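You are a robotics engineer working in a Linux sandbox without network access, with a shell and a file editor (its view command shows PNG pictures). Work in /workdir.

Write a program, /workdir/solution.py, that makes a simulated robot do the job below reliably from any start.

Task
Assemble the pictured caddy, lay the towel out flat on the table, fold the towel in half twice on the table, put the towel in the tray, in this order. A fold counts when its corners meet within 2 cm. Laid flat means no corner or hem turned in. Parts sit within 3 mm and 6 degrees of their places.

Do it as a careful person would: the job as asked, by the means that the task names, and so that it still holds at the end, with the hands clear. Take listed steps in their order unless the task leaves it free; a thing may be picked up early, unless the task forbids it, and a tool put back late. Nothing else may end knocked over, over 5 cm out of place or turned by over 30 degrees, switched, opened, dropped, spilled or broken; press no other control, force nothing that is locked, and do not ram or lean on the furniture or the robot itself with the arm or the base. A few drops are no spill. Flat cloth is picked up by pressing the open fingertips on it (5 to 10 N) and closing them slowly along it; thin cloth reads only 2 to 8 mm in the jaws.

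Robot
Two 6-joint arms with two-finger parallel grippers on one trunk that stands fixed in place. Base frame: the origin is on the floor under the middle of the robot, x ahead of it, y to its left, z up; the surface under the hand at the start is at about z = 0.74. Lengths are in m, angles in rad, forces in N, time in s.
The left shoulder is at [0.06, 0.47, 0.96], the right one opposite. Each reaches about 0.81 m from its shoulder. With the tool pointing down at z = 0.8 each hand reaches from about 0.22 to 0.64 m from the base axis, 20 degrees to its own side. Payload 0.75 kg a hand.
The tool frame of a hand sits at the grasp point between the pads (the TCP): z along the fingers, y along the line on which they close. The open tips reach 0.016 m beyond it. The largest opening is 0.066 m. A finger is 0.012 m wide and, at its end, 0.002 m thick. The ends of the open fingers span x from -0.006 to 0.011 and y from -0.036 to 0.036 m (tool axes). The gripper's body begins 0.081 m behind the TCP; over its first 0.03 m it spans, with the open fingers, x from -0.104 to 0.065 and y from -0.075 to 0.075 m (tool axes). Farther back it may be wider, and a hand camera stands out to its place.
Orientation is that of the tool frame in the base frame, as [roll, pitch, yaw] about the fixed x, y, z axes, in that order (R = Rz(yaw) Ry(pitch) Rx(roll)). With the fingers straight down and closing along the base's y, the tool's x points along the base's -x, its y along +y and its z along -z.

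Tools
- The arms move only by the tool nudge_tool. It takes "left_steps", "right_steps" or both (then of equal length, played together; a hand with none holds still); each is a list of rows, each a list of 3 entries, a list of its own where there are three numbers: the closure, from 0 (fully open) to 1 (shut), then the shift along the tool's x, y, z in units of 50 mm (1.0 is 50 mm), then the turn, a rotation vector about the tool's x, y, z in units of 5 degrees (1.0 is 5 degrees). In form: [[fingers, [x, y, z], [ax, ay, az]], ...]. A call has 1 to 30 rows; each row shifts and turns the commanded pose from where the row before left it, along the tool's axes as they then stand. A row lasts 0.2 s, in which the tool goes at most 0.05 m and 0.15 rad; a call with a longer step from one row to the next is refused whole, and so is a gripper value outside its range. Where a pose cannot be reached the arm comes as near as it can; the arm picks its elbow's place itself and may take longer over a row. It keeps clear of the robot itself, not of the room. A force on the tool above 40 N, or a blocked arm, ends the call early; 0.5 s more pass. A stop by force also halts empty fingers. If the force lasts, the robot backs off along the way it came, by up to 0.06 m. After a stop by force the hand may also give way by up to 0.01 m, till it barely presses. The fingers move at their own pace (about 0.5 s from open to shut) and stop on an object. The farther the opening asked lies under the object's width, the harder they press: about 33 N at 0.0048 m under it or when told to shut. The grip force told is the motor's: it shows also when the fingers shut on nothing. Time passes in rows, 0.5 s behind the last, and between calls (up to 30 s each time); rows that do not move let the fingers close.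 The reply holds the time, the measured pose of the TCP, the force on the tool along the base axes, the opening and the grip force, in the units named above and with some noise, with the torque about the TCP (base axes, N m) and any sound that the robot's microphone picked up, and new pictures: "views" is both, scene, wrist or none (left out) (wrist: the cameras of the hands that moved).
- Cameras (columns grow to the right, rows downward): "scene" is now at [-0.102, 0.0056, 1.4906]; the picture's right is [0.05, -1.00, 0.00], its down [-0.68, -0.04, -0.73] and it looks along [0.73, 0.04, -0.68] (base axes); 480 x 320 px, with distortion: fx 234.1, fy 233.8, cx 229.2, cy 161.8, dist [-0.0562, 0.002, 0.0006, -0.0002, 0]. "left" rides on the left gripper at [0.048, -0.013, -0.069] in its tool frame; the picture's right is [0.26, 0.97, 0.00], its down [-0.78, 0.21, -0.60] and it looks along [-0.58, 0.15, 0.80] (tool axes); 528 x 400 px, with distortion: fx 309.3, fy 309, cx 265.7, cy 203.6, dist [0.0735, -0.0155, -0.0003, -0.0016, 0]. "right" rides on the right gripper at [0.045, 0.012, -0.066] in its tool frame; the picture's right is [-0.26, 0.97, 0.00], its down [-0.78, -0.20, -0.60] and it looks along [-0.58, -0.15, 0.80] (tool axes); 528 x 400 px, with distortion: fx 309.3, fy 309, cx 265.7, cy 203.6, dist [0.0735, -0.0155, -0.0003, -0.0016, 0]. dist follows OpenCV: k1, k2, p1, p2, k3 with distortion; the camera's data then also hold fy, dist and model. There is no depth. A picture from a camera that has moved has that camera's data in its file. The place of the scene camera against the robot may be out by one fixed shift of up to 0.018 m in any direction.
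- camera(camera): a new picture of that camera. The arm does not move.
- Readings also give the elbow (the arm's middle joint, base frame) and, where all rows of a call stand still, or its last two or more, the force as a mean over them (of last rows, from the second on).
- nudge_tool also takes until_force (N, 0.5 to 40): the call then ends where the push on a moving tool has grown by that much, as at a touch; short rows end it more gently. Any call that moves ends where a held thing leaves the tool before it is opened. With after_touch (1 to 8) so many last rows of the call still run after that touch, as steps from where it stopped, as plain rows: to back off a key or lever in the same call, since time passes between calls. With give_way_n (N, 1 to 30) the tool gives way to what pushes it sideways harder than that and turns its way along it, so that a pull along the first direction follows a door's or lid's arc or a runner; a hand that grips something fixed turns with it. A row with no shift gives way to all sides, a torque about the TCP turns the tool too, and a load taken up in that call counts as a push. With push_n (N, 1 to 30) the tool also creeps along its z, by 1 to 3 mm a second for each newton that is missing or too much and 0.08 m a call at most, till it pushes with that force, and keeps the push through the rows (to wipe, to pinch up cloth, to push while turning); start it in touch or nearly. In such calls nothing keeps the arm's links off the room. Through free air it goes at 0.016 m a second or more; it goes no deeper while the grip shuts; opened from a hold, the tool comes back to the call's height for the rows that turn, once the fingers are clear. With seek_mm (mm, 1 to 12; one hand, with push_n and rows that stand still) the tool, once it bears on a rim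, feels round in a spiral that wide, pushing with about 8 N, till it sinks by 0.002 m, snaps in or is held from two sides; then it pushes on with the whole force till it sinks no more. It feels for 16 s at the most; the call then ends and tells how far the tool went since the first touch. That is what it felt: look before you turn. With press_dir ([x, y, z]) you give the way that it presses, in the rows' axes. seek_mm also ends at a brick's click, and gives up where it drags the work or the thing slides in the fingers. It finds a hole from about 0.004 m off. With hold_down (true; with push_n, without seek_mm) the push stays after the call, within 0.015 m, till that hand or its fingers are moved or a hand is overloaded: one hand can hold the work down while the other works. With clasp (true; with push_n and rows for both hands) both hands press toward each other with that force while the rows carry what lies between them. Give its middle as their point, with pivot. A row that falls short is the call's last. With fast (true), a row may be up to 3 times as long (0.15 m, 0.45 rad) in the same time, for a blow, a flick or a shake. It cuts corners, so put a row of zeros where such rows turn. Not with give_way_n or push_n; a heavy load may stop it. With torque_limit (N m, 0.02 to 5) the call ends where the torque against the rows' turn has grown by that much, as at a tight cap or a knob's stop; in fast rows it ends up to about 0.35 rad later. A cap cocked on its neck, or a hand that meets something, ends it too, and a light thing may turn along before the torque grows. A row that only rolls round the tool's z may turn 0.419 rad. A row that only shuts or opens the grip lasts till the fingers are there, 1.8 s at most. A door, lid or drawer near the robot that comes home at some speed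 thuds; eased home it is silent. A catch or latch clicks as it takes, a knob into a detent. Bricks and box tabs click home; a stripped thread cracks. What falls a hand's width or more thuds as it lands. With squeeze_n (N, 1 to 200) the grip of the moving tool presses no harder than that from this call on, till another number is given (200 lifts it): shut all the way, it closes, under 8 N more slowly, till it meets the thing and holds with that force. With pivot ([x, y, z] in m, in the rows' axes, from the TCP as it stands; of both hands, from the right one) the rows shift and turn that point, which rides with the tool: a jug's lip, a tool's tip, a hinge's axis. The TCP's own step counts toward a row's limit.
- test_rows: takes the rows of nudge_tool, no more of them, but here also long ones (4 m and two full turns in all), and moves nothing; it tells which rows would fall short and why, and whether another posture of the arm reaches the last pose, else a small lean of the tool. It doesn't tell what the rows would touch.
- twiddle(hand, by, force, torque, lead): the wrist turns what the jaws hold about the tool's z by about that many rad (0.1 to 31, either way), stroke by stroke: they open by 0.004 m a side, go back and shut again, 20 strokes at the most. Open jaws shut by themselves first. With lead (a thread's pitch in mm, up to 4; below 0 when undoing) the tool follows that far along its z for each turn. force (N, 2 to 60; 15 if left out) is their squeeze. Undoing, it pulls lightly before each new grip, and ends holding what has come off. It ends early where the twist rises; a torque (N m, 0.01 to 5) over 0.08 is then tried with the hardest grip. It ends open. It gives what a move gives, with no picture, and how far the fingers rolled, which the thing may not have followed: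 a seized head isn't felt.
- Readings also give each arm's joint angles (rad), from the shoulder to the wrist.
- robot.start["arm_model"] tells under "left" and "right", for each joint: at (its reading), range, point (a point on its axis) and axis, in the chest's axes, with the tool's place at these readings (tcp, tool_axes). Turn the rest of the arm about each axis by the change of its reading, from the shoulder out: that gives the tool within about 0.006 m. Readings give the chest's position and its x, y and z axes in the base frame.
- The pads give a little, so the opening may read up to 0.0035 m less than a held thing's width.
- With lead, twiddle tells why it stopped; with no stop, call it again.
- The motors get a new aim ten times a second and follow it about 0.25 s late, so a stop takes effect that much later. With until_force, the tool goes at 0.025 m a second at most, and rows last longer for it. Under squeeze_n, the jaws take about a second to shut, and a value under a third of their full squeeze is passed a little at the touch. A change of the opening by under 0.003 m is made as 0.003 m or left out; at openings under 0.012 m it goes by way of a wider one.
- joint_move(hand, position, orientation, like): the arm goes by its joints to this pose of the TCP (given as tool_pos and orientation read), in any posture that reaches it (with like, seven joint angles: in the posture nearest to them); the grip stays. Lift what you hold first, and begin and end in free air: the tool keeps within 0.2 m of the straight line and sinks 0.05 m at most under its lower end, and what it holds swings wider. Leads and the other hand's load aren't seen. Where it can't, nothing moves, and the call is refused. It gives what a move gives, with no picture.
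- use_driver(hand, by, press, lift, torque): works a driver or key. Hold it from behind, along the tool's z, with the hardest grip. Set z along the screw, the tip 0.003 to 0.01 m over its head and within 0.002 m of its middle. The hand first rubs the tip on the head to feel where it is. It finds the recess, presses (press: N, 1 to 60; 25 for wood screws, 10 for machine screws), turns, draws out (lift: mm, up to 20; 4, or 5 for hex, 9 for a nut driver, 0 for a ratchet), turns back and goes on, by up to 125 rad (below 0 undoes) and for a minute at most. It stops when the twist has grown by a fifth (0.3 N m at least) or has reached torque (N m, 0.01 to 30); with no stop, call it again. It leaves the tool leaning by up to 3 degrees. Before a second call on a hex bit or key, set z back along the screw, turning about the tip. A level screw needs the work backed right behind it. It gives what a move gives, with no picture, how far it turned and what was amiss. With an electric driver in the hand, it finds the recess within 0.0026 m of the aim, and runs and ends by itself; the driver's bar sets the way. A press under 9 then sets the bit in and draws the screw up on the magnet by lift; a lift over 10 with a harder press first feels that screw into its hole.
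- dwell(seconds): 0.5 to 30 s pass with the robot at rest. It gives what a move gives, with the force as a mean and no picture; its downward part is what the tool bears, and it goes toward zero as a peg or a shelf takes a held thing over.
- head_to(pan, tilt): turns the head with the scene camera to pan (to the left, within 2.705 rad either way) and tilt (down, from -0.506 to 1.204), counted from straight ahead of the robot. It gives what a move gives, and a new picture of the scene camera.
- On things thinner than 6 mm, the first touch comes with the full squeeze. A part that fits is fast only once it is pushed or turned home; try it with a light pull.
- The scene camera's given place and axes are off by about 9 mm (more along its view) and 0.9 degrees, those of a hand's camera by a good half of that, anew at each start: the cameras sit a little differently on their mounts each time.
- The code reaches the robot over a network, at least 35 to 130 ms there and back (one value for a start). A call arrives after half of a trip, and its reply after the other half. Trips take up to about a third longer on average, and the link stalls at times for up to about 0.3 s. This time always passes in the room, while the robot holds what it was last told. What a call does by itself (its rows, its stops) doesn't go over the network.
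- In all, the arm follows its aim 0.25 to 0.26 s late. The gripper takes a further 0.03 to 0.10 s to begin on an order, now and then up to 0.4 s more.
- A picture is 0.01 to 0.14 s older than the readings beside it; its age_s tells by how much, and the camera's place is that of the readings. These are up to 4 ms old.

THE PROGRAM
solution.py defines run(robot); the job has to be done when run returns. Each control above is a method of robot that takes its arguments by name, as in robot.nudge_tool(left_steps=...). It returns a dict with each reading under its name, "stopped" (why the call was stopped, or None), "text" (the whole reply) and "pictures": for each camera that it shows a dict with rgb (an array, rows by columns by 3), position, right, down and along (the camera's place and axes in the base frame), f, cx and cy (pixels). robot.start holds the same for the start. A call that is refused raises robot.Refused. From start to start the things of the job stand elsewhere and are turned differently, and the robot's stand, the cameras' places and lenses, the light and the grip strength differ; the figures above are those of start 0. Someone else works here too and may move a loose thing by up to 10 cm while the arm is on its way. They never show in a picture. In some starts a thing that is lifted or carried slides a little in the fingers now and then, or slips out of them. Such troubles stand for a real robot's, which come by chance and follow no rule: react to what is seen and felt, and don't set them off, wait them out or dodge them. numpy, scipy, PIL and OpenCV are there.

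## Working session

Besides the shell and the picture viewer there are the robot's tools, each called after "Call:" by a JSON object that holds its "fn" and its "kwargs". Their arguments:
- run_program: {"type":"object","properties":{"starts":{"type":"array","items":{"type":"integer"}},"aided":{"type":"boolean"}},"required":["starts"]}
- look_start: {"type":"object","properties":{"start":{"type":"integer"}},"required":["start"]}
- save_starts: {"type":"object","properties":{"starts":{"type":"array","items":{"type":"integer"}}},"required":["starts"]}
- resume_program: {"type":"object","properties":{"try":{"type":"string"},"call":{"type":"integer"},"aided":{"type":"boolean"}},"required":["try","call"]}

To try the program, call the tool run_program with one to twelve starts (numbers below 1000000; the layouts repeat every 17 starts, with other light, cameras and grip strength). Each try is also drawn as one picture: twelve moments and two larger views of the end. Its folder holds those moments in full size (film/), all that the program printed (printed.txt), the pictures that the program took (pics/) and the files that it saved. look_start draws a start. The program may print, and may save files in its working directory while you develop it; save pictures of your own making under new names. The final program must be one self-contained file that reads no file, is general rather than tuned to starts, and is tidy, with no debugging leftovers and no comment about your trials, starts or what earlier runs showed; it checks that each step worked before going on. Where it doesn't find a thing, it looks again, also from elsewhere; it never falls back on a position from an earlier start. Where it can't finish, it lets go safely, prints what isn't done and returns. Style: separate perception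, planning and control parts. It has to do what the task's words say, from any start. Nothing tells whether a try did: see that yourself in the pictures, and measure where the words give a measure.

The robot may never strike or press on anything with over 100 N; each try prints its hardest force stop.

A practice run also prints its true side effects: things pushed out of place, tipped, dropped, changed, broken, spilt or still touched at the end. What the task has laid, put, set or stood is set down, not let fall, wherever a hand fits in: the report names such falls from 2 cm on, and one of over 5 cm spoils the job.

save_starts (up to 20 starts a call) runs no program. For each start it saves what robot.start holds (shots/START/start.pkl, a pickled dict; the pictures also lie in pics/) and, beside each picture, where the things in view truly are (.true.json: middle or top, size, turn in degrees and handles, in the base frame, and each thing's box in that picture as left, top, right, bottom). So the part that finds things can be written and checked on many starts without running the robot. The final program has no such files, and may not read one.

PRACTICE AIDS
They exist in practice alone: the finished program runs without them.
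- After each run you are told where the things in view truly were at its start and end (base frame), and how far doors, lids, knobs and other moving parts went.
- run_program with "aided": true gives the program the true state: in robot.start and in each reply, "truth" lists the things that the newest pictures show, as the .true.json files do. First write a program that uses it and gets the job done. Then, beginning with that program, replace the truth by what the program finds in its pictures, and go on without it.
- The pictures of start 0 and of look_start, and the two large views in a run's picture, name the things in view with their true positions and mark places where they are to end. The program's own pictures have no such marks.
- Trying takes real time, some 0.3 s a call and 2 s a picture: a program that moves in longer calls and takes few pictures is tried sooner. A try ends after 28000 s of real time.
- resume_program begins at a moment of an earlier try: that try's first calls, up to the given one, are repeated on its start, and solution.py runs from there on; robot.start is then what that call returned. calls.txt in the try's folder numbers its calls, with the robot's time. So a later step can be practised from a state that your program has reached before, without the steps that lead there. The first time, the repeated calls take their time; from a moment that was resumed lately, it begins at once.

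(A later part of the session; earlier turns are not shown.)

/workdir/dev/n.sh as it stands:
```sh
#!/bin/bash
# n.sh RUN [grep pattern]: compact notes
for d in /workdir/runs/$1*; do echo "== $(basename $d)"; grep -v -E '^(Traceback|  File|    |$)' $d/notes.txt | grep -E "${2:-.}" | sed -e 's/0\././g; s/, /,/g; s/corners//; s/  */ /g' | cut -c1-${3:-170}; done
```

Call:
{"fn": "resume_program", "kwargs": {"try": "013_start0", "call": 58, "aided": true}}

```text
start 0: the program ran to its end; ended at 151 s after 10 calls; force stops 0; side effects: tea towel is still touched; picture: runs/016_start0/film.png
truly, at the start (base frame, m): sink caddy middle [0.32, -0.445, 0.751], turned -92.0 degrees; soap grid middle [0.445, -0.431, 0.758], turned -84.0 degrees; brush cup middle [0.457, -0.567, 0.773], turned 96.0 degrees; olive soap middle [0.575, -0.41, 0.76], turned -93.0 degrees; pot brush middle [0.642, -0.639, 0.756], turned 52.0 degrees; towel middle [0.507, 0.237, 0.761], its own corners [[0.552, 0.225, 0.741], [0.433, 0.115, 0.752], [0.53, 0.194, 0.797], [0.53, 0.418, 0.741]], 25% lying open; table top [0.645, -0.41, 0.74], turned 90.0 degrees; towel tray top [0.474, -0.194, 0.744], turned -96.0 degrees; tray middle [0.474, -0.194, 0.754], turned -96.0 degrees; yellow soap board middle [0.496, -0.469, 0.744], turned -84.0 degrees
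truly, at the end (base frame, m): sink caddy middle [0.32, -0.445, 0.751], turned -92.0 degrees; olive soap middle [0.575, -0.41, 0.76], turned -93.0 degrees; pot brush middle [0.642, -0.639, 0.756], turned 52.0 degrees; towel middle [0.48, 0.197, 0.742], its own corners [[0.346, -0.027, 0.74], [0.503, 0.022, 0.755], [0.612, 0.418, 0.743], [0.354, 0.431, 0.74]], 74% lying open; table top [0.645, -0.41, 0.74], turned 90.0 degrees; towel tray top [0.474, -0.194, 0.744], turned -96.0 degrees; tray middle [0.474, -0.194, 0.754], turned -96.0 degrees
EXC ^^^^^^^^^^^^^^^^^^^^^^^^^^^^^^^^^^^^^^^^^^^^^^^^^^^^^^
  File "solution.py", line 1006, in play
    raise Failure(f"a move was stopped: {reply['stopped']}")
<run_path>.Failure: a move was stopped: stopped in row 3 (left hand): the held thing left the tool; the commanded pose is now the measured one
```

```bash
cd /workdir; ls; ls runs | tail -20; dev/n.sh 016 | head -60
```

```text
dev
pics
runs
shots
solution.py
src
start0
view
011_start4
011_start5
011_start6
011_start7
011_start9
012_start0
012_start1
012_start2
012_start3
012_start4
012_start8
013_start0
013_start1
013_start2
013_start3
013_start4
013_start8
014_start0
015_start2
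016_start0
== 016_start0
start # 1 t 131.2 [[.335,-.037,.741],[.502,.015,.752],[.61,.411,.744],[.352,.434,.756]] open .75 top .766 sides [.176 .41 .259 .472]
before # 2 t 131.2 [[.335,-.037,.741],[.502,.015,.752],[.61,.411,.744],[.352,.434,.756]] open .75 top .766 sides [.176 .41 .259 .472]
 tip left [1. 2.] angle 100 inward -53 rough .7
 tip right [-. -1.] angle 86 inward 46 rough .5
<run_path>.Failure: a move was stopped: stopped in row 3 (left hand): the held thing left the tool; the commanded pose is now the measured one
wall 50 cpu 1
```

```bash
cd /workdir; wc -l src/* dev/*.py dev/exp/*; cat src/00_head.py src/10_geometry.py
```

```text
    20 src/00_head.py
   169 src/10_geometry.py
   362 src/20_fit.py
   123 src/22_things.py
    73 src/24_cloth.py
    54 src/30_planning.py
   194 src/40_control.py
    54 src/50_task.py
    28 dev/an1.py
     6 dev/an1c.py
    34 dev/an2.py
    25 dev/an3.py
    24 dev/an4.py
    11 dev/an5.py
    22 dev/an6.py
     7 dev/an7.py
     9 dev/build.py
    15 dev/col.py
    74 dev/d.py
    58 dev/fing.py
    40 dev/fing2.py
    86 dev/fit0.py
    49 dev/fit1.py
    52 dev/fit2.py
    34 dev/g.py
     8 dev/last.py
  1063 dev/lib.py
    14 dev/mont.py
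    13 dev/sc.py
    17 dev/t.py
    15 dev/t2.py
    14 dev/t3.py
    11 dev/t4.py
     9 dev/t5.py
    10 dev/t6.py
   115 dev/tw.py
    45 dev/wrap.py
   110 dev/x.py
     3 dev/exp/cal0.py
    16 dev/exp/cal1.py
    19 dev/exp/p1.py
    24 dev/exp/t1.py
    24 dev/exp/t2.py
    24 dev/exp/t3.py
    19 dev/exp/t4.py
  3196 total
"""Assemble the sink caddy, lay the towel flat, fold it twice and put it in the tray.

The program has five parts: geometry, perception, planning, control and the task itself.
All poses are 4 x 4 matrices in the base frame; lengths are in m, angles in rad.
"""
import itertools

import cv2
import numpy as np
from scipy.ndimage import gaussian_filter1d, minimum_filter1d
from scipy.spatial.transform import Rotation

TABLE = 0.74        # height of the table top
FINGER_TIP = 0.016  # from the TCP to the ends of the fingers
OPENING = 0.066     # largest opening of a gripper
UP = np.array([0.0, 0.0, 1.0])


class Failure(Exception):
    """A step of the job did not work."""
# ======================================================================================
# Geometry: poses and the kinematics of the arms
# ======================================================================================

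def unit(vector):
    vector = np.asarray(vector, float)
    return vector / np.maximum(np.linalg.norm(vector, axis=-1, keepdims=True), 1e-12)


def length(vector):
    return float(np.linalg.norm(vector))


def wrap(angle, period=2 * np.pi):
    return (angle + period / 2) % period - period / 2


def heading(angle):
    return np.array([np.cos(angle), np.sin(angle), 0.0])


def bearing(vector):
    return float(np.arctan2(vector[1], vector[0]))


def point(xy, z):
    return np.array([xy[0], xy[1], z], float)


def rot_y(angle):
    c, s = np.cos(angle), np.sin(angle)
    return np.array([[c, 0, s], [0, 1, 0], [-s, 0, c]])


def rot_z(angle):
    c, s = np.cos(angle), np.sin(angle)
    return np.array([[c, -s, 0], [s, c, 0], [0, 0, 1]])


def turn(vector):
    return cv2.Rodrigues(np.array(vector, float))[0]


def turn_vector(rotation):
    return cv2.Rodrigues(np.ascontiguousarray(rotation))[0].ravel()


def pose(rotation=np.eye(3), position=(0, 0, 0)):
    matrix = np.eye(4)
    matrix[:3, :3], matrix[:3, 3] = rotation, position
    return matrix


def small_pose(values):
    """The pose for a rotation vector followed by a shift."""
    return pose(turn(values[:3]), values[3:])


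def inverse(frame):
    return pose(frame[:3, :3].T, -frame[:3, :3].T @ frame[:3, 3])


def apply(frame, points):
    return np.asarray(points, float) @ frame[:3, :3].T + frame[:3, 3]


def shifted(frame, shift):
    return pose(frame[:3, :3], frame[:3, 3] + shift)


def separation(a, b):
    """Distance and angle between two poses."""
    return length(a[:3, 3] - b[:3, 3]), length(turn_vector(a[:3, :3].T @ b[:3, :3]))


def blend(a, b, share):
    rotation = a[:3, :3] @ turn(share * turn_vector(a[:3, :3].T @ b[:3, :3]))
    return pose(rotation, a[:3, 3] + share * (b[:3, 3] - a[:3, 3]))


def pointing_down(yaw, lean=0.0, toward=0.0):
    """Tool rotation with the fingers down, closing across the heading `yaw`; the fingers are
    then tipped by `lean` to point toward the heading `toward`."""
    return turn(lean * heading(toward - np.pi / 2)) @ rot_z(yaw) @ np.diag([-1.0, 1.0, -1.0])


UPPER_ARM = np.array([0.06, 0.0, 0.3])
FOREARM = 0.3
WRIST_TO_TCP = 0.1997
JOINT_LOW = np.array([-3.0, -1.78, 0.06, -2.95, -1.78, -2.98])
JOINT_HIGH = np.array([3.0, 1.19, 3.07, 2.95, 2.16, 2.98])
FULL_STRETCH = 0.602  # longest distance from shoulder to wrist that is used


def links(joints):
    """Rotations of the upper arm, forearm and tool; places of the elbow, wrist and TCP."""
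    upper = rot_z(joints[0]) @ rot_y(joints[1])
    fore = upper @ rot_y(joints[2])
    tool = fore @ rot_z(joints[3]) @ rot_y(joints[4]) @ rot_z(joints[5])
    elbow = upper @ UPPER_ARM
    wrist = elbow + FOREARM * fore[:, 2]
    return (upper, fore, tool), (elbow, wrist, wrist + WRIST_TO_TCP * tool[:, 2])


def forward(joints):
    """The tool's pose, seen from the shoulder."""
    rotations, places = links(joints)
    return pose(rotations[2], places[2])


def backward(tool, near=None, stretch=FULL_STRETCH):
    """Joint angles for a tool pose seen from the shoulder, or None if it is too far."""
    wrist = tool[:3, 3] - WRIST_TO_TCP * tool[:3, 2]
    span, upper = length(wrist), length(UPPER_ARM)
    if not 0.12 < span < stretch:
        return None
    waist, slope = bearing(wrist), np.arccos(wrist[2] / span)
    shoulder = (slope - np.arccos((upper**2 + span**2 - FOREARM**2) / (2 * upper * span))
                - np.arctan2(UPPER_ARM[0], UPPER_ARM[2]))
    fore = slope + np.arccos((FOREARM**2 + span**2 - upper**2) / (2 * FOREARM * span))
    m = (rot_z(waist) @ rot_y(fore)).T @ tool[:3, :3]
    joints = np.array([waist, shoulder, fore - shoulder, np.arctan2(m[1, 2], m[0, 2]),
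                       np.arccos(np.clip(m[2, 2], -1, 1)), np.arctan2(m[2, 1], -m[2, 0])])
    if near is None:
        return joints
    flipped = joints * [1, 1, 1, 1, -1, 1] + [0, 0, 0, np.pi, 0, np.pi]
    return near + min((wrap(q - near) for q in (joints, flipped)), key=length)


def joint_axes(joints):
    """Each joint's axis and a point on it, seen from the shoulder."""
    (upper, fore, tool), (elbow, wrist, _) = links(joints)
    axes = [UP, upper[:, 1], upper[:, 1], fore[:, 2], (fore @ rot_z(joints[3]))[:, 1], tool[:, 2]]
    return np.array(axes), np.array([np.zeros(3), np.zeros(3), elbow, wrist, wrist, wrist])


class Unknown:
    """Some numbers that are estimated from pictures, expected within `spread` of zero."""

    def __init__(self, *spread):
        self.spread = np.array(spread, float)
        self.value = np.zeros(len(spread))


class ArmModel:
    """Where an arm's tool and camera truly are for given readings of its joints."""

    def __init__(self, side):
        self.shoulder = pose(position=(0.06, 0.47 if side == "left" else -0.47, 0.96))
        self.offsets = Unknown(0.01, 0.04, 0.04, 0.08, 0.05, 0.05)
        self.stand = Unknown(0.02, 0.02, 0.02, 0.006, 0.006, 0.012)
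        self.mount = Unknown(0.01, 0.01, 0.008, 0.006, 0.006, 0.012)
        self.unknowns = [self.offsets, self.stand, self.mount]

    def base(self):
        return self.shoulder @ small_pose(self.stand.value)

    def tool(self, joints):
        return self.base() @ forward(joints + self.offsets.value)

    def solve(self, tool, near=None):
        """Joint readings that bring the tool to this pose, or None if there are none."""
        offsets = self.offsets.value
        joints = backward(inverse(self.base()) @ tool, None if near is None else near + offsets)
        if joints is None:
            return None
        joints = joints - offsets
        usable = ((joints > JOINT_LOW) & (joints < JOINT_HIGH)).all()
        return joints if usable and length(links(joints)[1][1]) < FULL_STRETCH else None
```

```bash
cd /workdir; cat src/20_fit.py
```

```text
# ======================================================================================
# Perception: pictures, and fitting shapes of known size to their edges
# ======================================================================================

FINE = 4  # searches that reach no more pixels than this go by any edge, wider ones by colour
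WOOD, WHITE = (0.0, 0.0), (-0.2, -0.27)  # colours, counted from that of the table top
TEAL, OLIVE, YELLOW = (-0.95, -0.18), (-0.27, 0.2), (-0.12, 0.11)


def tones(rgb):
    """Per pixel: two log colour ratios, which hardly change with the light, and log brightness."""
    logs = np.log(rgb + 8)
    return np.dstack([logs[..., 0] - logs[..., 1], logs[..., 1] - logs[..., 2], logs.mean(2)])


def sample(image, pixels):
    pixels = np.asarray(pixels, np.float32)
    return cv2.remap(image, pixels[..., 0], pixels[..., 1], cv2.INTER_LINEAR,
                     borderMode=cv2.BORDER_REPLICATE)


def lookup(mask, pixels, outside=False):
    """The values of a mask at the pixels nearest to the given ones."""
    column, row = np.moveaxis(np.clip(np.round(pixels), -1, 9999).astype(int), -1, 0)
    inside = (column >= 0) & (row >= 0) & (column < mask.shape[1]) & (row < mask.shape[0])
    return np.where(inside, mask[row * inside, column * inside], outside)


def disc(radius):
    return cv2.getStructuringElement(cv2.MORPH_ELLIPSE, (2 * radius + 1, 2 * radius + 1))


def grown(mask, radius):
    return cv2.dilate(mask.astype(np.uint8), disc(radius)) > 0


def shrunk(mask, radius):
    return cv2.erode(mask.astype(np.uint8), disc(radius)) > 0


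def fill_hull(image, pixels, value=1):
    hull = cv2.convexHull(np.round(np.clip(pixels, -4000, 4000)).astype(np.int32))
    cv2.fillConvexPoly(image, hull, value)


class Camera:
    """A camera's lens, its colour cast and the error of its mount."""

    def __init__(self, picture, model=None, joints=None, width=None):
        self.model = model
        self.seat = stated_pose(picture)  # on the tool, or in the room for the scene camera
        self.mount = Unknown(0.02, 0.02, 0.02, 0.012, 0.012, 0.018)
        if model:
            self.seat, self.mount = inverse(model.tool(joints)) @ self.seat, model.mount
        self.focal = np.array([picture["f"], picture["fy"]])
        self.centre = np.array([picture["cx"], picture["cy"]])
        self.distortion = np.array(picture["dist"], float)
        self.wood = np.zeros(3, np.float32)
        self.wood = wood_tone(View(self, picture, joints, width))

    def pose(self):
        return self.seat @ small_pose(self.mount.value)

    def project(self, local):
        x, y = np.moveaxis(local[..., :2] / np.maximum(local[..., 2:], 1e-3), -1, 0)
        k1, k2, p1, p2, _ = self.distortion
        r2 = np.minimum(x * x + y * y, 2.5)
        gain = 1 + k1 * r2 + k2 * r2 * r2
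        bent = [x * gain + 2 * p1 * x * y + p2 * (r2 + 2 * x * x),
                y * gain + 2 * p2 * x * y + p1 * (r2 + 2 * y * y)]
        return np.stack(bent, -1) * self.focal + self.centre

    def rays(self, pixels):
        plain = (np.asarray(pixels, float).reshape(-1, 1, 2) - self.centre) / self.focal
        flat = cv2.undistortPoints(plain, np.eye(3), self.distortion).reshape(-1, 2)
        return unit(np.c_[flat, np.ones(len(flat))])


def stated_pose(picture):
    """The camera's pose as the robot reports it."""
    u, _, v = np.linalg.svd(np.column_stack([picture[k] for k in ("right", "down", "along")]))
    return pose(u @ v, picture["position"])


def finger_lines(camera_side, side):
    """The back, end and inner edge of one finger as its hand's camera sees them: three lines
    in the tool frame, with y counted from the pad."""
    if side == camera_side:
        corner, end, back = [9.8, 2.2, 13.4], [[9.8, 0.9, 13.4], [-0.3, 0.9, 13.9]], [0.193, 0.456, -1]
    else:
        corner, end, back = [8.9, 0.2, 15.3], [[8.9, -0.7, 15.3], [-1.4, -0.7, 15.1]], [0.221, 0.367, -1]
    corner, end, back, inner = np.array(corner), np.array(end), np.array(back), np.array([-0.345, 0.093, -1])
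    return [np.array(line) * [1, side, 1] / 1000 for line in
            ([corner + 30 * back, corner + 2 * back], end, [end[1] + 2 * inner, end[1] + 35 * inner])]


class View:
    """One picture. Its pose follows the calibration of the camera that took it."""

    def __init__(self, camera, picture, joints=None, width=None):
        self.camera, self.joints, self.width = camera, joints, width
        self.rgb = picture["rgb"]
        self.smooth = cv2.GaussianBlur(self.rgb.astype(np.float32), (0, 0), 0.8)
        self.tones = tones(self.smooth) - camera.wood
        if camera.wood.any():
            self.tones[(self.smooth[..., 0] > 248) & (self.smooth[..., 2] > 200), :2] = WHITE  # overexposed
        self.clear = self.unhidden()

    def tool(self):
        return np.eye(4) if self.joints is None else self.camera.model.tool(self.joints)

    def pose(self):
        return self.tool() @ self.camera.pose()

    def eye(self):
        return self.pose()[:3, 3]

    def project(self, points):
        """Pixels of points in the base frame; those behind the camera land far outside."""
        local = apply(inverse(self.pose()), points)
        return np.where(local[..., 2:] > 0.005, self.camera.project(local), -1e4)

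    def rays(self, pixels):
        return self.camera.rays(pixels) @ self.pose()[:3, :3].T

    def on_level(self, pixels, z):
        rays, eye = self.rays(pixels), self.eye()
        return eye + rays * ((z - eye[2]) / np.minimum(rays[:, 2:], -1e-6))

    def unhidden(self):
        """Mask of the pixels that show neither the black arms nor this hand's fingers."""
        value = cv2.GaussianBlur(self.rgb.max(2), (0, 0), 1.0)
        dark = (value < 0.27 * np.percentile(value, 90)) & (self.tones[..., 0] > -0.5)
        hidden = grown(shrunk(dark, 2 if self.joints is None else 5), 2 if self.joints is None else 5)
        hidden = hidden.astype(np.uint8)
        if self.joints is not None:
            for side in (1, -1):
                back, end, inner = finger_lines(np.sign(self.camera.seat[1, 3]), side)
                points = np.vstack([back, end, inner, 2 * back[0] - back[1], 2 * inner[1] - inner[0]])
                fill_hull(hidden, self.project(apply(self.tool(), points + [0, side * self.width / 2, 0])))
        hidden[[0, 1, -1]] = hidden[:, [0, -1]] = 1
        return ~grown(hidden, 2 if self.joints is None else 4)

    def likeness(self, colour, tolerance):
        """From 1 where a pixel has this colour to 0 where it is far from it."""
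        offset = (self.tones[..., :2] - np.float32(colour)) / tolerance
        return np.exp(-0.5 * (offset**2).sum(2))


def wood_tone(view):
    """The colour of the table top in this picture: the commonest warm colour on it."""
    grid = np.stack(np.meshgrid(np.arange(0.33, 0.75, 0.005), np.arange(-0.9, 0.36, 0.005), [TABLE]), -1)
    pixels = view.project(grid.reshape(-1, 3))
    colours = sample(view.tones, pixels[lookup(view.clear, pixels)][None])[0, :, :2]
    centre = np.median(colours[colours[:, 0] > np.percentile(colours[:, 0], 70)], 0)
    for _ in range(4):
        centre = colours[np.linalg.norm(colours - centre, axis=1) < 0.1].mean(0)
    return np.float32([*centre, 0])


class Shape:
    """A thing's form: convex solids that make its outline, and rims that show inside it."""

    def __init__(self, colour, solids, rims=()):
        self.colour, self.solids, self.rims = colour, solids, rims

    def foreign(self, colours):
        """How unlike this thing some colours are; a thing without a colour is black."""
        if self.colour is None:
            return np.maximum(colours[..., 2], 4.0)
        return np.linalg.norm(colours[..., :2] - self.colour, axis=-1)


class Body:
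    """A shape at a pose, in the room or (held) in the frame of the tool that looks at it."""

    RESTING = (1e-5, 1e-5, 0.3, 0.03, 0.03, 1e-6)
    FREE = (0.15, 0.15, 0.3, 0.02, 0.02, 0.01)

    def __init__(self, shape, origin, spread=RESTING, held=False):
        self.shape, self.origin, self.held = shape, origin, held
        self.error = Unknown(*spread)
        self.support = 0.0

    def pose(self, view=None):
        frame = self.origin @ small_pose(self.error.value)
        return view.tool() @ frame if self.held and view else frame

    def fixed(self):
        return Body(self.shape, self.pose(), (1e-6,) * 6)

    def may_show(self, view):
        """Mask of the pixels at which this body can be seen."""
        return view.clear

    @property
    def place(self):
        return self.pose()[:3, 3]

    @property
    def yaw(self):
        return bearing(self.pose()[:3, 0])


class Finger(Body):
    """One finger of a hand, as seen by that hand's camera."""

    def __init__(self, view, side):
        lines = [line[::-side] for line in finger_lines(np.sign(view.camera.seat[1, 3]), side)]
        super().__init__(Shape(None, [], lines), np.eye(4), (0.003,) * 3 + (0.0002,) * 3, held=True)
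        self.camera, self.side = view.camera, side

    def pose(self, view=None):
        return super().pose(view) @ pose(position=(0, self.side * view.width / 2, 0))

    def may_show(self, view):
        return np.full(view.clear.shape, view.camera is self.camera)


def spaced(line, pixels, spacing):
    """Evenly spaced points along a line in space whose vertices show at these pixels."""
    run = np.r_[0, np.cumsum(np.minimum(np.linalg.norm(np.diff(pixels, axis=0), axis=1), 900))]
    stations = np.arange(spacing / 2, run[-1] - 0.5, spacing)
    return tuple(np.stack([np.interp(stations + ahead, run, c) for c in line.T], -1) for ahead in (0, 0.5))


class Edges:
    """The edges of one body that a view should show, and where they are found in it."""

    def __init__(self, view, body, others, spacing):
        self.view, self.body = view, body
        frame = body.pose(view)
        to_camera = inverse(view.pose()) @ frame
        cover = np.zeros(view.clear.shape, np.uint8)
        for other in others:
            if other is not body and self.covers(other):
                for solid in other.shape.solids:
                    pixels = view.project(apply(other.pose(view), solid))
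                    if (pixels > -1e4).all():
                        fill_hull(cover, pixels)
        free = body.may_show(view) & ~grown(cover, 3)
        own = np.zeros_like(cover)
        lines = [(line, False) for line in body.shape.rims]
        for solid in body.shape.solids:
            local = apply(to_camera, solid)
            if (local[:, 2] > 0.005).all():
                fill_hull(own, view.camera.project(local))
                order = cv2.convexHull(np.float32(local[:, :2] / local[:, 2:]), returnPoints=False)[:, 0]
                lines.append((solid[np.r_[order, order[0]]], True))
        if not body.shape.solids:
            lines = [(line, True) for line in body.shape.rims]
        found = [(np.zeros((0, 3)), np.zeros((0, 2)), np.zeros((0, 2)), np.zeros(0, bool))]
        for line, outline in lines:
            points, ahead = spaced(line, view.project(apply(frame, line)), spacing)
            pixels = view.project(apply(frame, points))
            along = unit(view.project(apply(frame, ahead)) - pixels)
            normals = np.c_[along[:, 1], -along[:, 0]]
            at_outline = ~lookup(own > 0, pixels + 2 * normals) | (not outline) & ~lookup(own > 0, pixels - 2 * normals)
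            keep = lookup(free, pixels) & (at_outline == outline)
            found.append((points[keep], pixels[keep], normals[keep], np.full(keep.sum(), outline)))
        self.points, self.pixels, self.normals, self.outline = map(np.concatenate, zip(*found))
        self.free = free

    def covers(self, other):
        """Whether the other body is the one in front where the two overlap in the picture."""
        if not (other.shape.solids and self.body.shape.solids):
            return not self.body.held
        view, eye = self.view, self.view.eye()
        ranges = []
        for body in (other, self.body):
            points = apply(body.pose(view), np.vstack(body.shape.solids))
            ranges.append((points[:, 2].min(), points[:, 2].max(), length(points.mean(0) - eye)))
        (low, high, far), (own_low, own_high, own_far) = ranges
        if low > own_low + 0.003 or own_low > low + 0.003:
            return low > own_low or (high > own_high + 0.003 and far < own_far)
        return high > own_high + 0.01 or far < own_far

    def search(self, reach):
        """Moves each point to the best edge within `reach` pixels across it."""
        self.weights = np.zeros(len(self.points))
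        if not len(self.points):
            return self
        steps = np.arange(-reach - 1.5, reach + 1.6, 0.5)
        across = self.pixels[:, None] + steps[:, None] * self.normals[:, None]
        along = self.normals[:, None, ::-1] * [1, -1]
        if reach > FINE:
            profile = sum(sample(self.view.tones, across + k * along) for k in (-1.5, 0, 1.5)) / 3
            foreign = self.body.shape.foreign(profile)
            change = (foreign[:, 2:] - foreign[:, :-2]) * self.outline[:, None]
        else:
            profile = sum(sample(self.view.smooth, across + k * along) for k in (-1.5, 0, 1.5))
            slope = (profile[:, 2:] - profile[:, :-2]) / (profile.mean((1, 2), keepdims=True) + 40)
            grey = slope.mean(2, keepdims=True)
            change = np.linalg.norm(0.4 * grey + 1.2 * (slope - grey), axis=2)
        before, middle, after = change[:, :-2], change[:, 1:-1], change[:, 2:]
        steps, across = steps[2:-2], across[:, 2:-2]
        peaks = (middle > before) & (middle >= after) & (middle > 0.015) & lookup(self.free, across)
        merit = peaks * np.sqrt(np.clip(middle, 0, 0.15)) * np.exp(-0.8 * (steps / reach)**2)
        best = np.arange(len(merit)), merit.argmax(1)
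        bend = np.minimum(before[best] - 2 * middle[best] + after[best], -1e-6)
        offset = steps[best[1]] + np.clip(0.25 * (before[best] - after[best]) / bend, -0.25, 0.25)
        self.pixels = self.pixels + offset[:, None] * self.normals
        self.weights = peaks[best] * np.clip(middle[best] / 0.06, 0, 1)
        return self

    def relative(self):
        return inverse(self.view.pose()) @ self.body.pose(self.view)

    def residuals(self):
        seen = self.view.camera.project(apply(self.relative(), self.points))
        return ((seen - self.pixels) * self.normals).sum(1)

    def slopes(self, unknowns):
        """Derivatives of the residuals by the numbers in these unknowns."""
        camera, relative, step = self.view.camera, self.relative(), 1e-5
        local = apply(relative, self.points)
        seen = camera.project(local)
        pull = np.stack([((camera.project(local + step * axis) - seen) * self.normals).sum(1)
                         for axis in np.eye(3)], 1) / step
        back = inverse(relative)
        involved = [self.body.error, camera.mount] + (camera.model.unknowns if camera.model else [])
        twists = []
        for unknown in unknowns:
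            for i in range(len(unknown.value)):
                motion = np.eye(4)
                if unknown in involved:
                    unknown.value[i] += step
                    motion = self.relative() @ back
                    unknown.value[i] -= step
                twists.append([motion[2, 1], motion[0, 2], motion[1, 0], *motion[:3, 3]])
        return np.c_[np.cross(local, pull), pull] @ np.array(twists).T / step


def fit(views, bodies, reaches, others=(), calibrate=()):
    """Moves the bodies, and the unknowns in `calibrate`, till their edges lie on those in the
    views. Each body's `support` then tells the share of its edges that was found there."""
    unknowns = [body.error for body in bodies] + list(calibrate)
    spread = np.concatenate([unknown.spread for unknown in unknowns])
    everything = list(bodies) + list(others)
    for reach in reaches:
        spacing = 5 if reach <= 6 else 9
        matches = [Edges(view, body, everything, spacing).search(reach) for view in views for body in bodies]
        useful = [edges for edges in matches if edges.weights.any()]
        if not useful:
            break
        slopes = np.vstack([edges.slopes(unknowns) for edges in useful]) * spread
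        weights = np.concatenate([edges.weights for edges in useful])
        residuals = np.concatenate([edges.residuals() for edges in useful])
        values = np.concatenate([unknown.value for unknown in unknowns]) / spread
        noise, change = max(reach / 4, 0.6), np.zeros(len(values))
        for scale in (2 * noise, 1.5 * noise, noise, noise):
            trust = weights / (1 + ((residuals + slopes @ change) / scale)**2) / (2 * noise)**2
            change = -np.linalg.solve(slopes.T @ (slopes * trust[:, None]) + np.eye(len(values)),
                                      slopes.T @ (trust * residuals) + values)
        for unknown, part in zip(unknowns, np.split(change * spread, np.cumsum([len(u.value) for u in unknowns]))):
            unknown.value += part
    for body in bodies:
        own = [edges for edges in matches if edges.body is body and len(edges.points)]
        hits = [(np.abs(edges.residuals()) < 1.3) & (edges.weights > 0) for edges in own]
        hits = np.concatenate(hits + [np.zeros(5, bool)])
        body.support = float(hits.mean())
    return matches
```

```bash
cd /workdir; cat src/22_things.py src/24_cloth.py
```

```text
# ======================================================================================
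# Perception: the rigid things
# ======================================================================================

def outline(half_x, half_y, z, radius=0.0, x=0.0):
    """A level, closed line: a rectangle with rounded corners, or a circle."""
    points = []
    for quarter, (sx, sy) in enumerate(((1, 1), (-1, 1), (-1, -1), (1, -1))):
        for angle in (quarter + np.linspace(0, 1, 9 if radius else 1)) * np.pi / 2:
            points.append([x + sx * (half_x - radius), sy * (half_y - radius), z] + radius * heading(angle))
    return np.array(points + points[:1])


def circle(radius, z, x=0.0):
    return outline(radius, radius, z, radius, x)


def prism(half_x, half_y, low, high, radius=0.0, x=0.0):
    return np.vstack([outline(half_x, half_y, z, radius, x) for z in (low, high)])


def rounded_box(half_x, half_y, height, bevel, radius=None):
    """A box whose level edges are rounded by `bevel`, and its upright ones by `radius`."""
    rings = []
    for angle in np.linspace(0, np.pi / 2, 4):
        inset, rise = bevel * (1 - np.cos(angle)), bevel * (1 - np.sin(angle))
        rings.append(prism(half_x - inset, half_y - inset, rise, height - rise, (radius or bevel) - inset + 1e-5))
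    return np.vstack(rings)


TRAY_SIZE, TRAY_FLOOR = np.array([0.31, 0.24, 0.029]), 0.004
TRAY = Shape(WHITE, [rounded_box(0.155, 0.12, TRAY_SIZE[2], 0.002, 0.02)])
BOARD_HEIGHT = 0.008
BOARD = Shape(YELLOW, [rounded_box(0.095, 0.09, 0.009, 0.0034, 0.008)])
CADDY_FLOOR, CADDY_TOP, WELL_X, RING_X = 0.0145, 0.0215, -0.0347, 0.0477
CADDY = Shape(WHITE,
              [rounded_box(0.0817, 0.038, CADDY_FLOOR, 0.0034), prism(0.0464, 0.035, CADDY_FLOOR, CADDY_TOP, x=WELL_X),
               prism(0.031, 0.031, CADDY_FLOOR, CADDY_TOP, 0.031, RING_X)],
              [outline(0.0414, 0.03, CADDY_TOP, x=WELL_X), outline(0.0464, 0.035, CADDY_TOP, x=WELL_X),
               circle(0.0275, CADDY_TOP, RING_X), circle(0.031, CADDY_TOP, RING_X)])
CUP = Shape(TEAL, [prism(0.026, 0.026, 0, 0.05, 0.026)], [circle(0.026, 0.05), circle(0.023, 0.05)])
SOAP = Shape(OLIVE, [rounded_box(0.0337, 0.022, 0.024, 0.004)])
GRID = Shape(WHITE, [prism(0.039, 0.028, 0.0188, 0.0198)],
             [np.array([[x, -0.024, 0.0198], [x, 0.024, 0.0198]]) for x in np.arange(-0.033, 0.034, 0.006)])
TABLE_EDGE = Shape(WOOD, [], [np.linspace([0.0, 0.0, 0.0], [0.0, -1.0, 0.0], 40)])


class Chart:
    """A map of a part of the table, seen from straight above."""

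    def __init__(self, low, high, cell):
        self.low, self.cell = np.array(low[:2], float), cell
        xs, ys = (np.arange(a, b, cell) for a, b in zip(low[:2], high[:2]))
        self.xy = np.stack(np.meshgrid(xs, ys, indexing="ij"), -1)
        self.shape = self.xy.shape[:2]

    def cells(self, points):
        """Column and row of points."""
        return ((np.asarray(points)[..., :2] - self.low) / self.cell)[..., ::-1]

    def places(self, cells):
        return np.asarray(cells, float)[..., ::-1] * self.cell + self.low

    def pixels(self, view, z):
        return view.project(np.dstack([self.xy, np.full(self.shape, z)]))

    def merge(self, views, images, z):
        """The mean of what the views' images show at height z, and how many views show it."""
        total, count = np.zeros(self.shape, np.float32), np.zeros(self.shape, np.float32)
        for view, image in zip(views, images):
            pixels = self.pixels(view, z)
            seen = lookup(view.clear, pixels)
            total += seen * sample(image.astype(np.float32), pixels)
            count += seen
        return total / np.maximum(count, 1), count

    def match(self, evidence, line, yaws, margin):
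        """Where a footprint fits best, with evidence inside it and none in a margin round it.
        Returns the score (1 at best), the place and the yaw."""
        half = int((np.linalg.norm(line[:, :2], axis=1).max() + margin) / self.cell) + 2
        best = (-np.inf, None, None)
        for yaw in yaws:
            inside = np.zeros((2 * half + 1,) * 2, np.uint8)
            fill_hull(inside, (line @ rot_z(yaw).T)[:, 1::-1] / self.cell + half)
            rim = grown(inside, round(margin / self.cell)) & (inside == 0)
            template = np.float32(inside / inside.sum() - rim / rim.sum()) / 2
            scores = cv2.filter2D(np.float32(evidence), -1, template, borderType=cv2.BORDER_CONSTANT)
            _, score, _, cell = cv2.minMaxLoc(scores)
            if score > best[0]:
                best = (score, self.places(cell), yaw)
        return best


def whiteness(view):
    """0 on the wood, 1 on white and grey things."""
    return np.clip(view.tones[..., :2] @ np.float32(WHITE) / np.dot(WHITE, WHITE), 0, 1)


def spot(views, chart, images, line, z, yaws, margin):
    """A first guess at a thing's place, from images that are 1 on it and 0 elsewhere."""
    share, count = chart.merge(views, images, z)
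    return chart.match((2 * share - 1) * (count > 0), line, yaws, margin)


def spot_tray(views):
    chart = Chart((0.2, -0.7), (0.85, 0.35), 0.005)
    images = [view.likeness(WHITE, 0.11) > 0.5 for view in views]
    score, xy, yaw = spot(views, chart, images, outline(0.155, 0.12, 0), TABLE + 0.02,
                          np.radians(np.arange(-90, 90, 4)), 0.02)
    return Body(TRAY, pose(rot_z(yaw), point(xy, TABLE))) if score > 0.4 else None


def spot_table_edges(views):
    """The near and the left edge of the table, as bodies whose x axis points off the table."""
    chart = Chart((0.1, -0.8), (0.75, 0.85), 0.004)
    share, count = chart.merge(views, [view.likeness(WOOD, 0.11) > 0.5 for view in views], TABLE)
    wood, seen = share > 0.5, count > 0
    near = np.argmin(np.cumsum(wood.sum(1) / np.maximum(seen.sum(1), 20) - 0.2))
    left = np.argmax(np.cumsum(wood[near:].sum(0) / np.maximum(seen[near:].sum(0), 20) - 0.2))
    x, y = chart.xy[near, left]
    spread = (1e-5, 1e-5, 0.03, 0.03, 1e-5, 1e-6)
    return (Body(TABLE_EDGE, pose(rot_z(np.pi), (x, y - 1.04, TABLE)), spread),
            Body(TABLE_EDGE, pose(rot_z(np.pi / 2), (x + 0.04, y, TABLE)), spread))
# ======================================================================================
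# Perception: the towel
# ======================================================================================

CLOTH = TABLE + 0.002  # height of flat cloth


def clothness(view):
    """0 on the wood, 1 on the towel, whose red and white checks are both bluer than the wood."""
    return np.clip(view.tones[..., 1] / WHITE[1], 0, 1)


def fit_line(points):
    """A point on the best line through the points, its direction and their scatter round it."""
    middle = points.mean(0)
    _, spread, axes = np.linalg.svd(points - middle, full_matrices=False)
    return middle, axes[0] * np.sign(axes[0] @ (points[-1] - points[0])), spread[1] / np.sqrt(len(points))


def crossing(first, second):
    """Where two lines, each a point and a direction, meet."""
    steps = np.linalg.lstsq(np.column_stack([first[1], -second[1]]), second[0] - first[0], rcond=None)[0]
    return first[0] + steps[0] * first[1]


class Tip:
    """A point of the towel's outline, with the heading from it into the cloth."""

    def __init__(self, contour, index, reach):
        sides = [contour[(index + way * np.arange(reach // 6, reach)) % len(contour)] for way in (1, -1)]
        lines = [fit_line(side) for side in sides]
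        self.place = contour[index]
        if length(crossing(*lines) - self.place) < 0.006:
            self.place = crossing(*lines)
        self.inward = bearing(lines[0][1] + lines[1][1])
        self.angle = float(np.arccos(np.clip(lines[0][1] @ lines[1][1], -1, 1)))
        self.roughness = max(line[2] for line in lines)

    def inside(self, depth):
        return self.place + depth * heading(self.inward)[:2]


class Outline:
    """The towel's outline on a chart of the table, as far as the views show it."""

    STEP = 0.001  # distance between the points of the contour

    def __init__(self, views, chart, bare, z=CLOTH):
        """`bare` tells for places whether there is nothing but the table top under the towel."""
        share, count = chart.merge(views, [clothness(view) for view in views], z)
        self.chart, self.known = chart, (count > 0) & bare(chart.xy)
        found, labels, stats, _ = cv2.connectedComponentsWithStats(np.uint8((share > 0.5) & self.known))
        if found < 2:
            raise Failure("the towel is not in view")
        self.mask = labels == 1 + stats[1:, cv2.CC_STAT_AREA].argmax()
        border = max(cv2.findContours(np.uint8(self.mask), cv2.RETR_EXTERNAL, cv2.CHAIN_APPROX_NONE)[0], key=len)
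        border = np.float32(chart.places(border[:, 0]))
        border = gaussian_filter1d(border, 1.0, axis=0, mode="wrap")
        closed = np.vstack([border, border[:1]])
        run = np.r_[0, np.cumsum(np.linalg.norm(np.diff(closed, axis=0), axis=1))]
        self.contour = np.stack([np.interp(np.arange(0, run[-1], self.STEP), run, c) for c in closed.T], -1)
        self.sure = lookup(shrunk(np.pad(self.known, 1), 2)[1:-1, 1:-1], chart.cells(self.contour))

    def tips(self, reach=0.035, widest=2.2):
        """The points at which the outline turns outward through less than the angle `widest`."""
        count, steps = len(self.contour), round(reach / self.STEP)
        ahead, behind = (unit(np.roll(self.contour, way * steps * 2 // 3, 0) - self.contour) for way in (-1, 1))
        angles = np.arccos(np.clip((ahead * behind).sum(1), -1, 1))
        convex = lookup(self.mask, self.chart.cells(self.contour + unit(ahead + behind) * reach / 4))
        angles[~convex] = np.pi
        sharpest = angles == minimum_filter1d(angles, steps, mode="wrap")
        sure = minimum_filter1d(self.sure, steps, mode="wrap")
        return [Tip(self.contour, i, steps) for i in range(count) if sharpest[i] and sure[i] and angles[i] < widest]
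```

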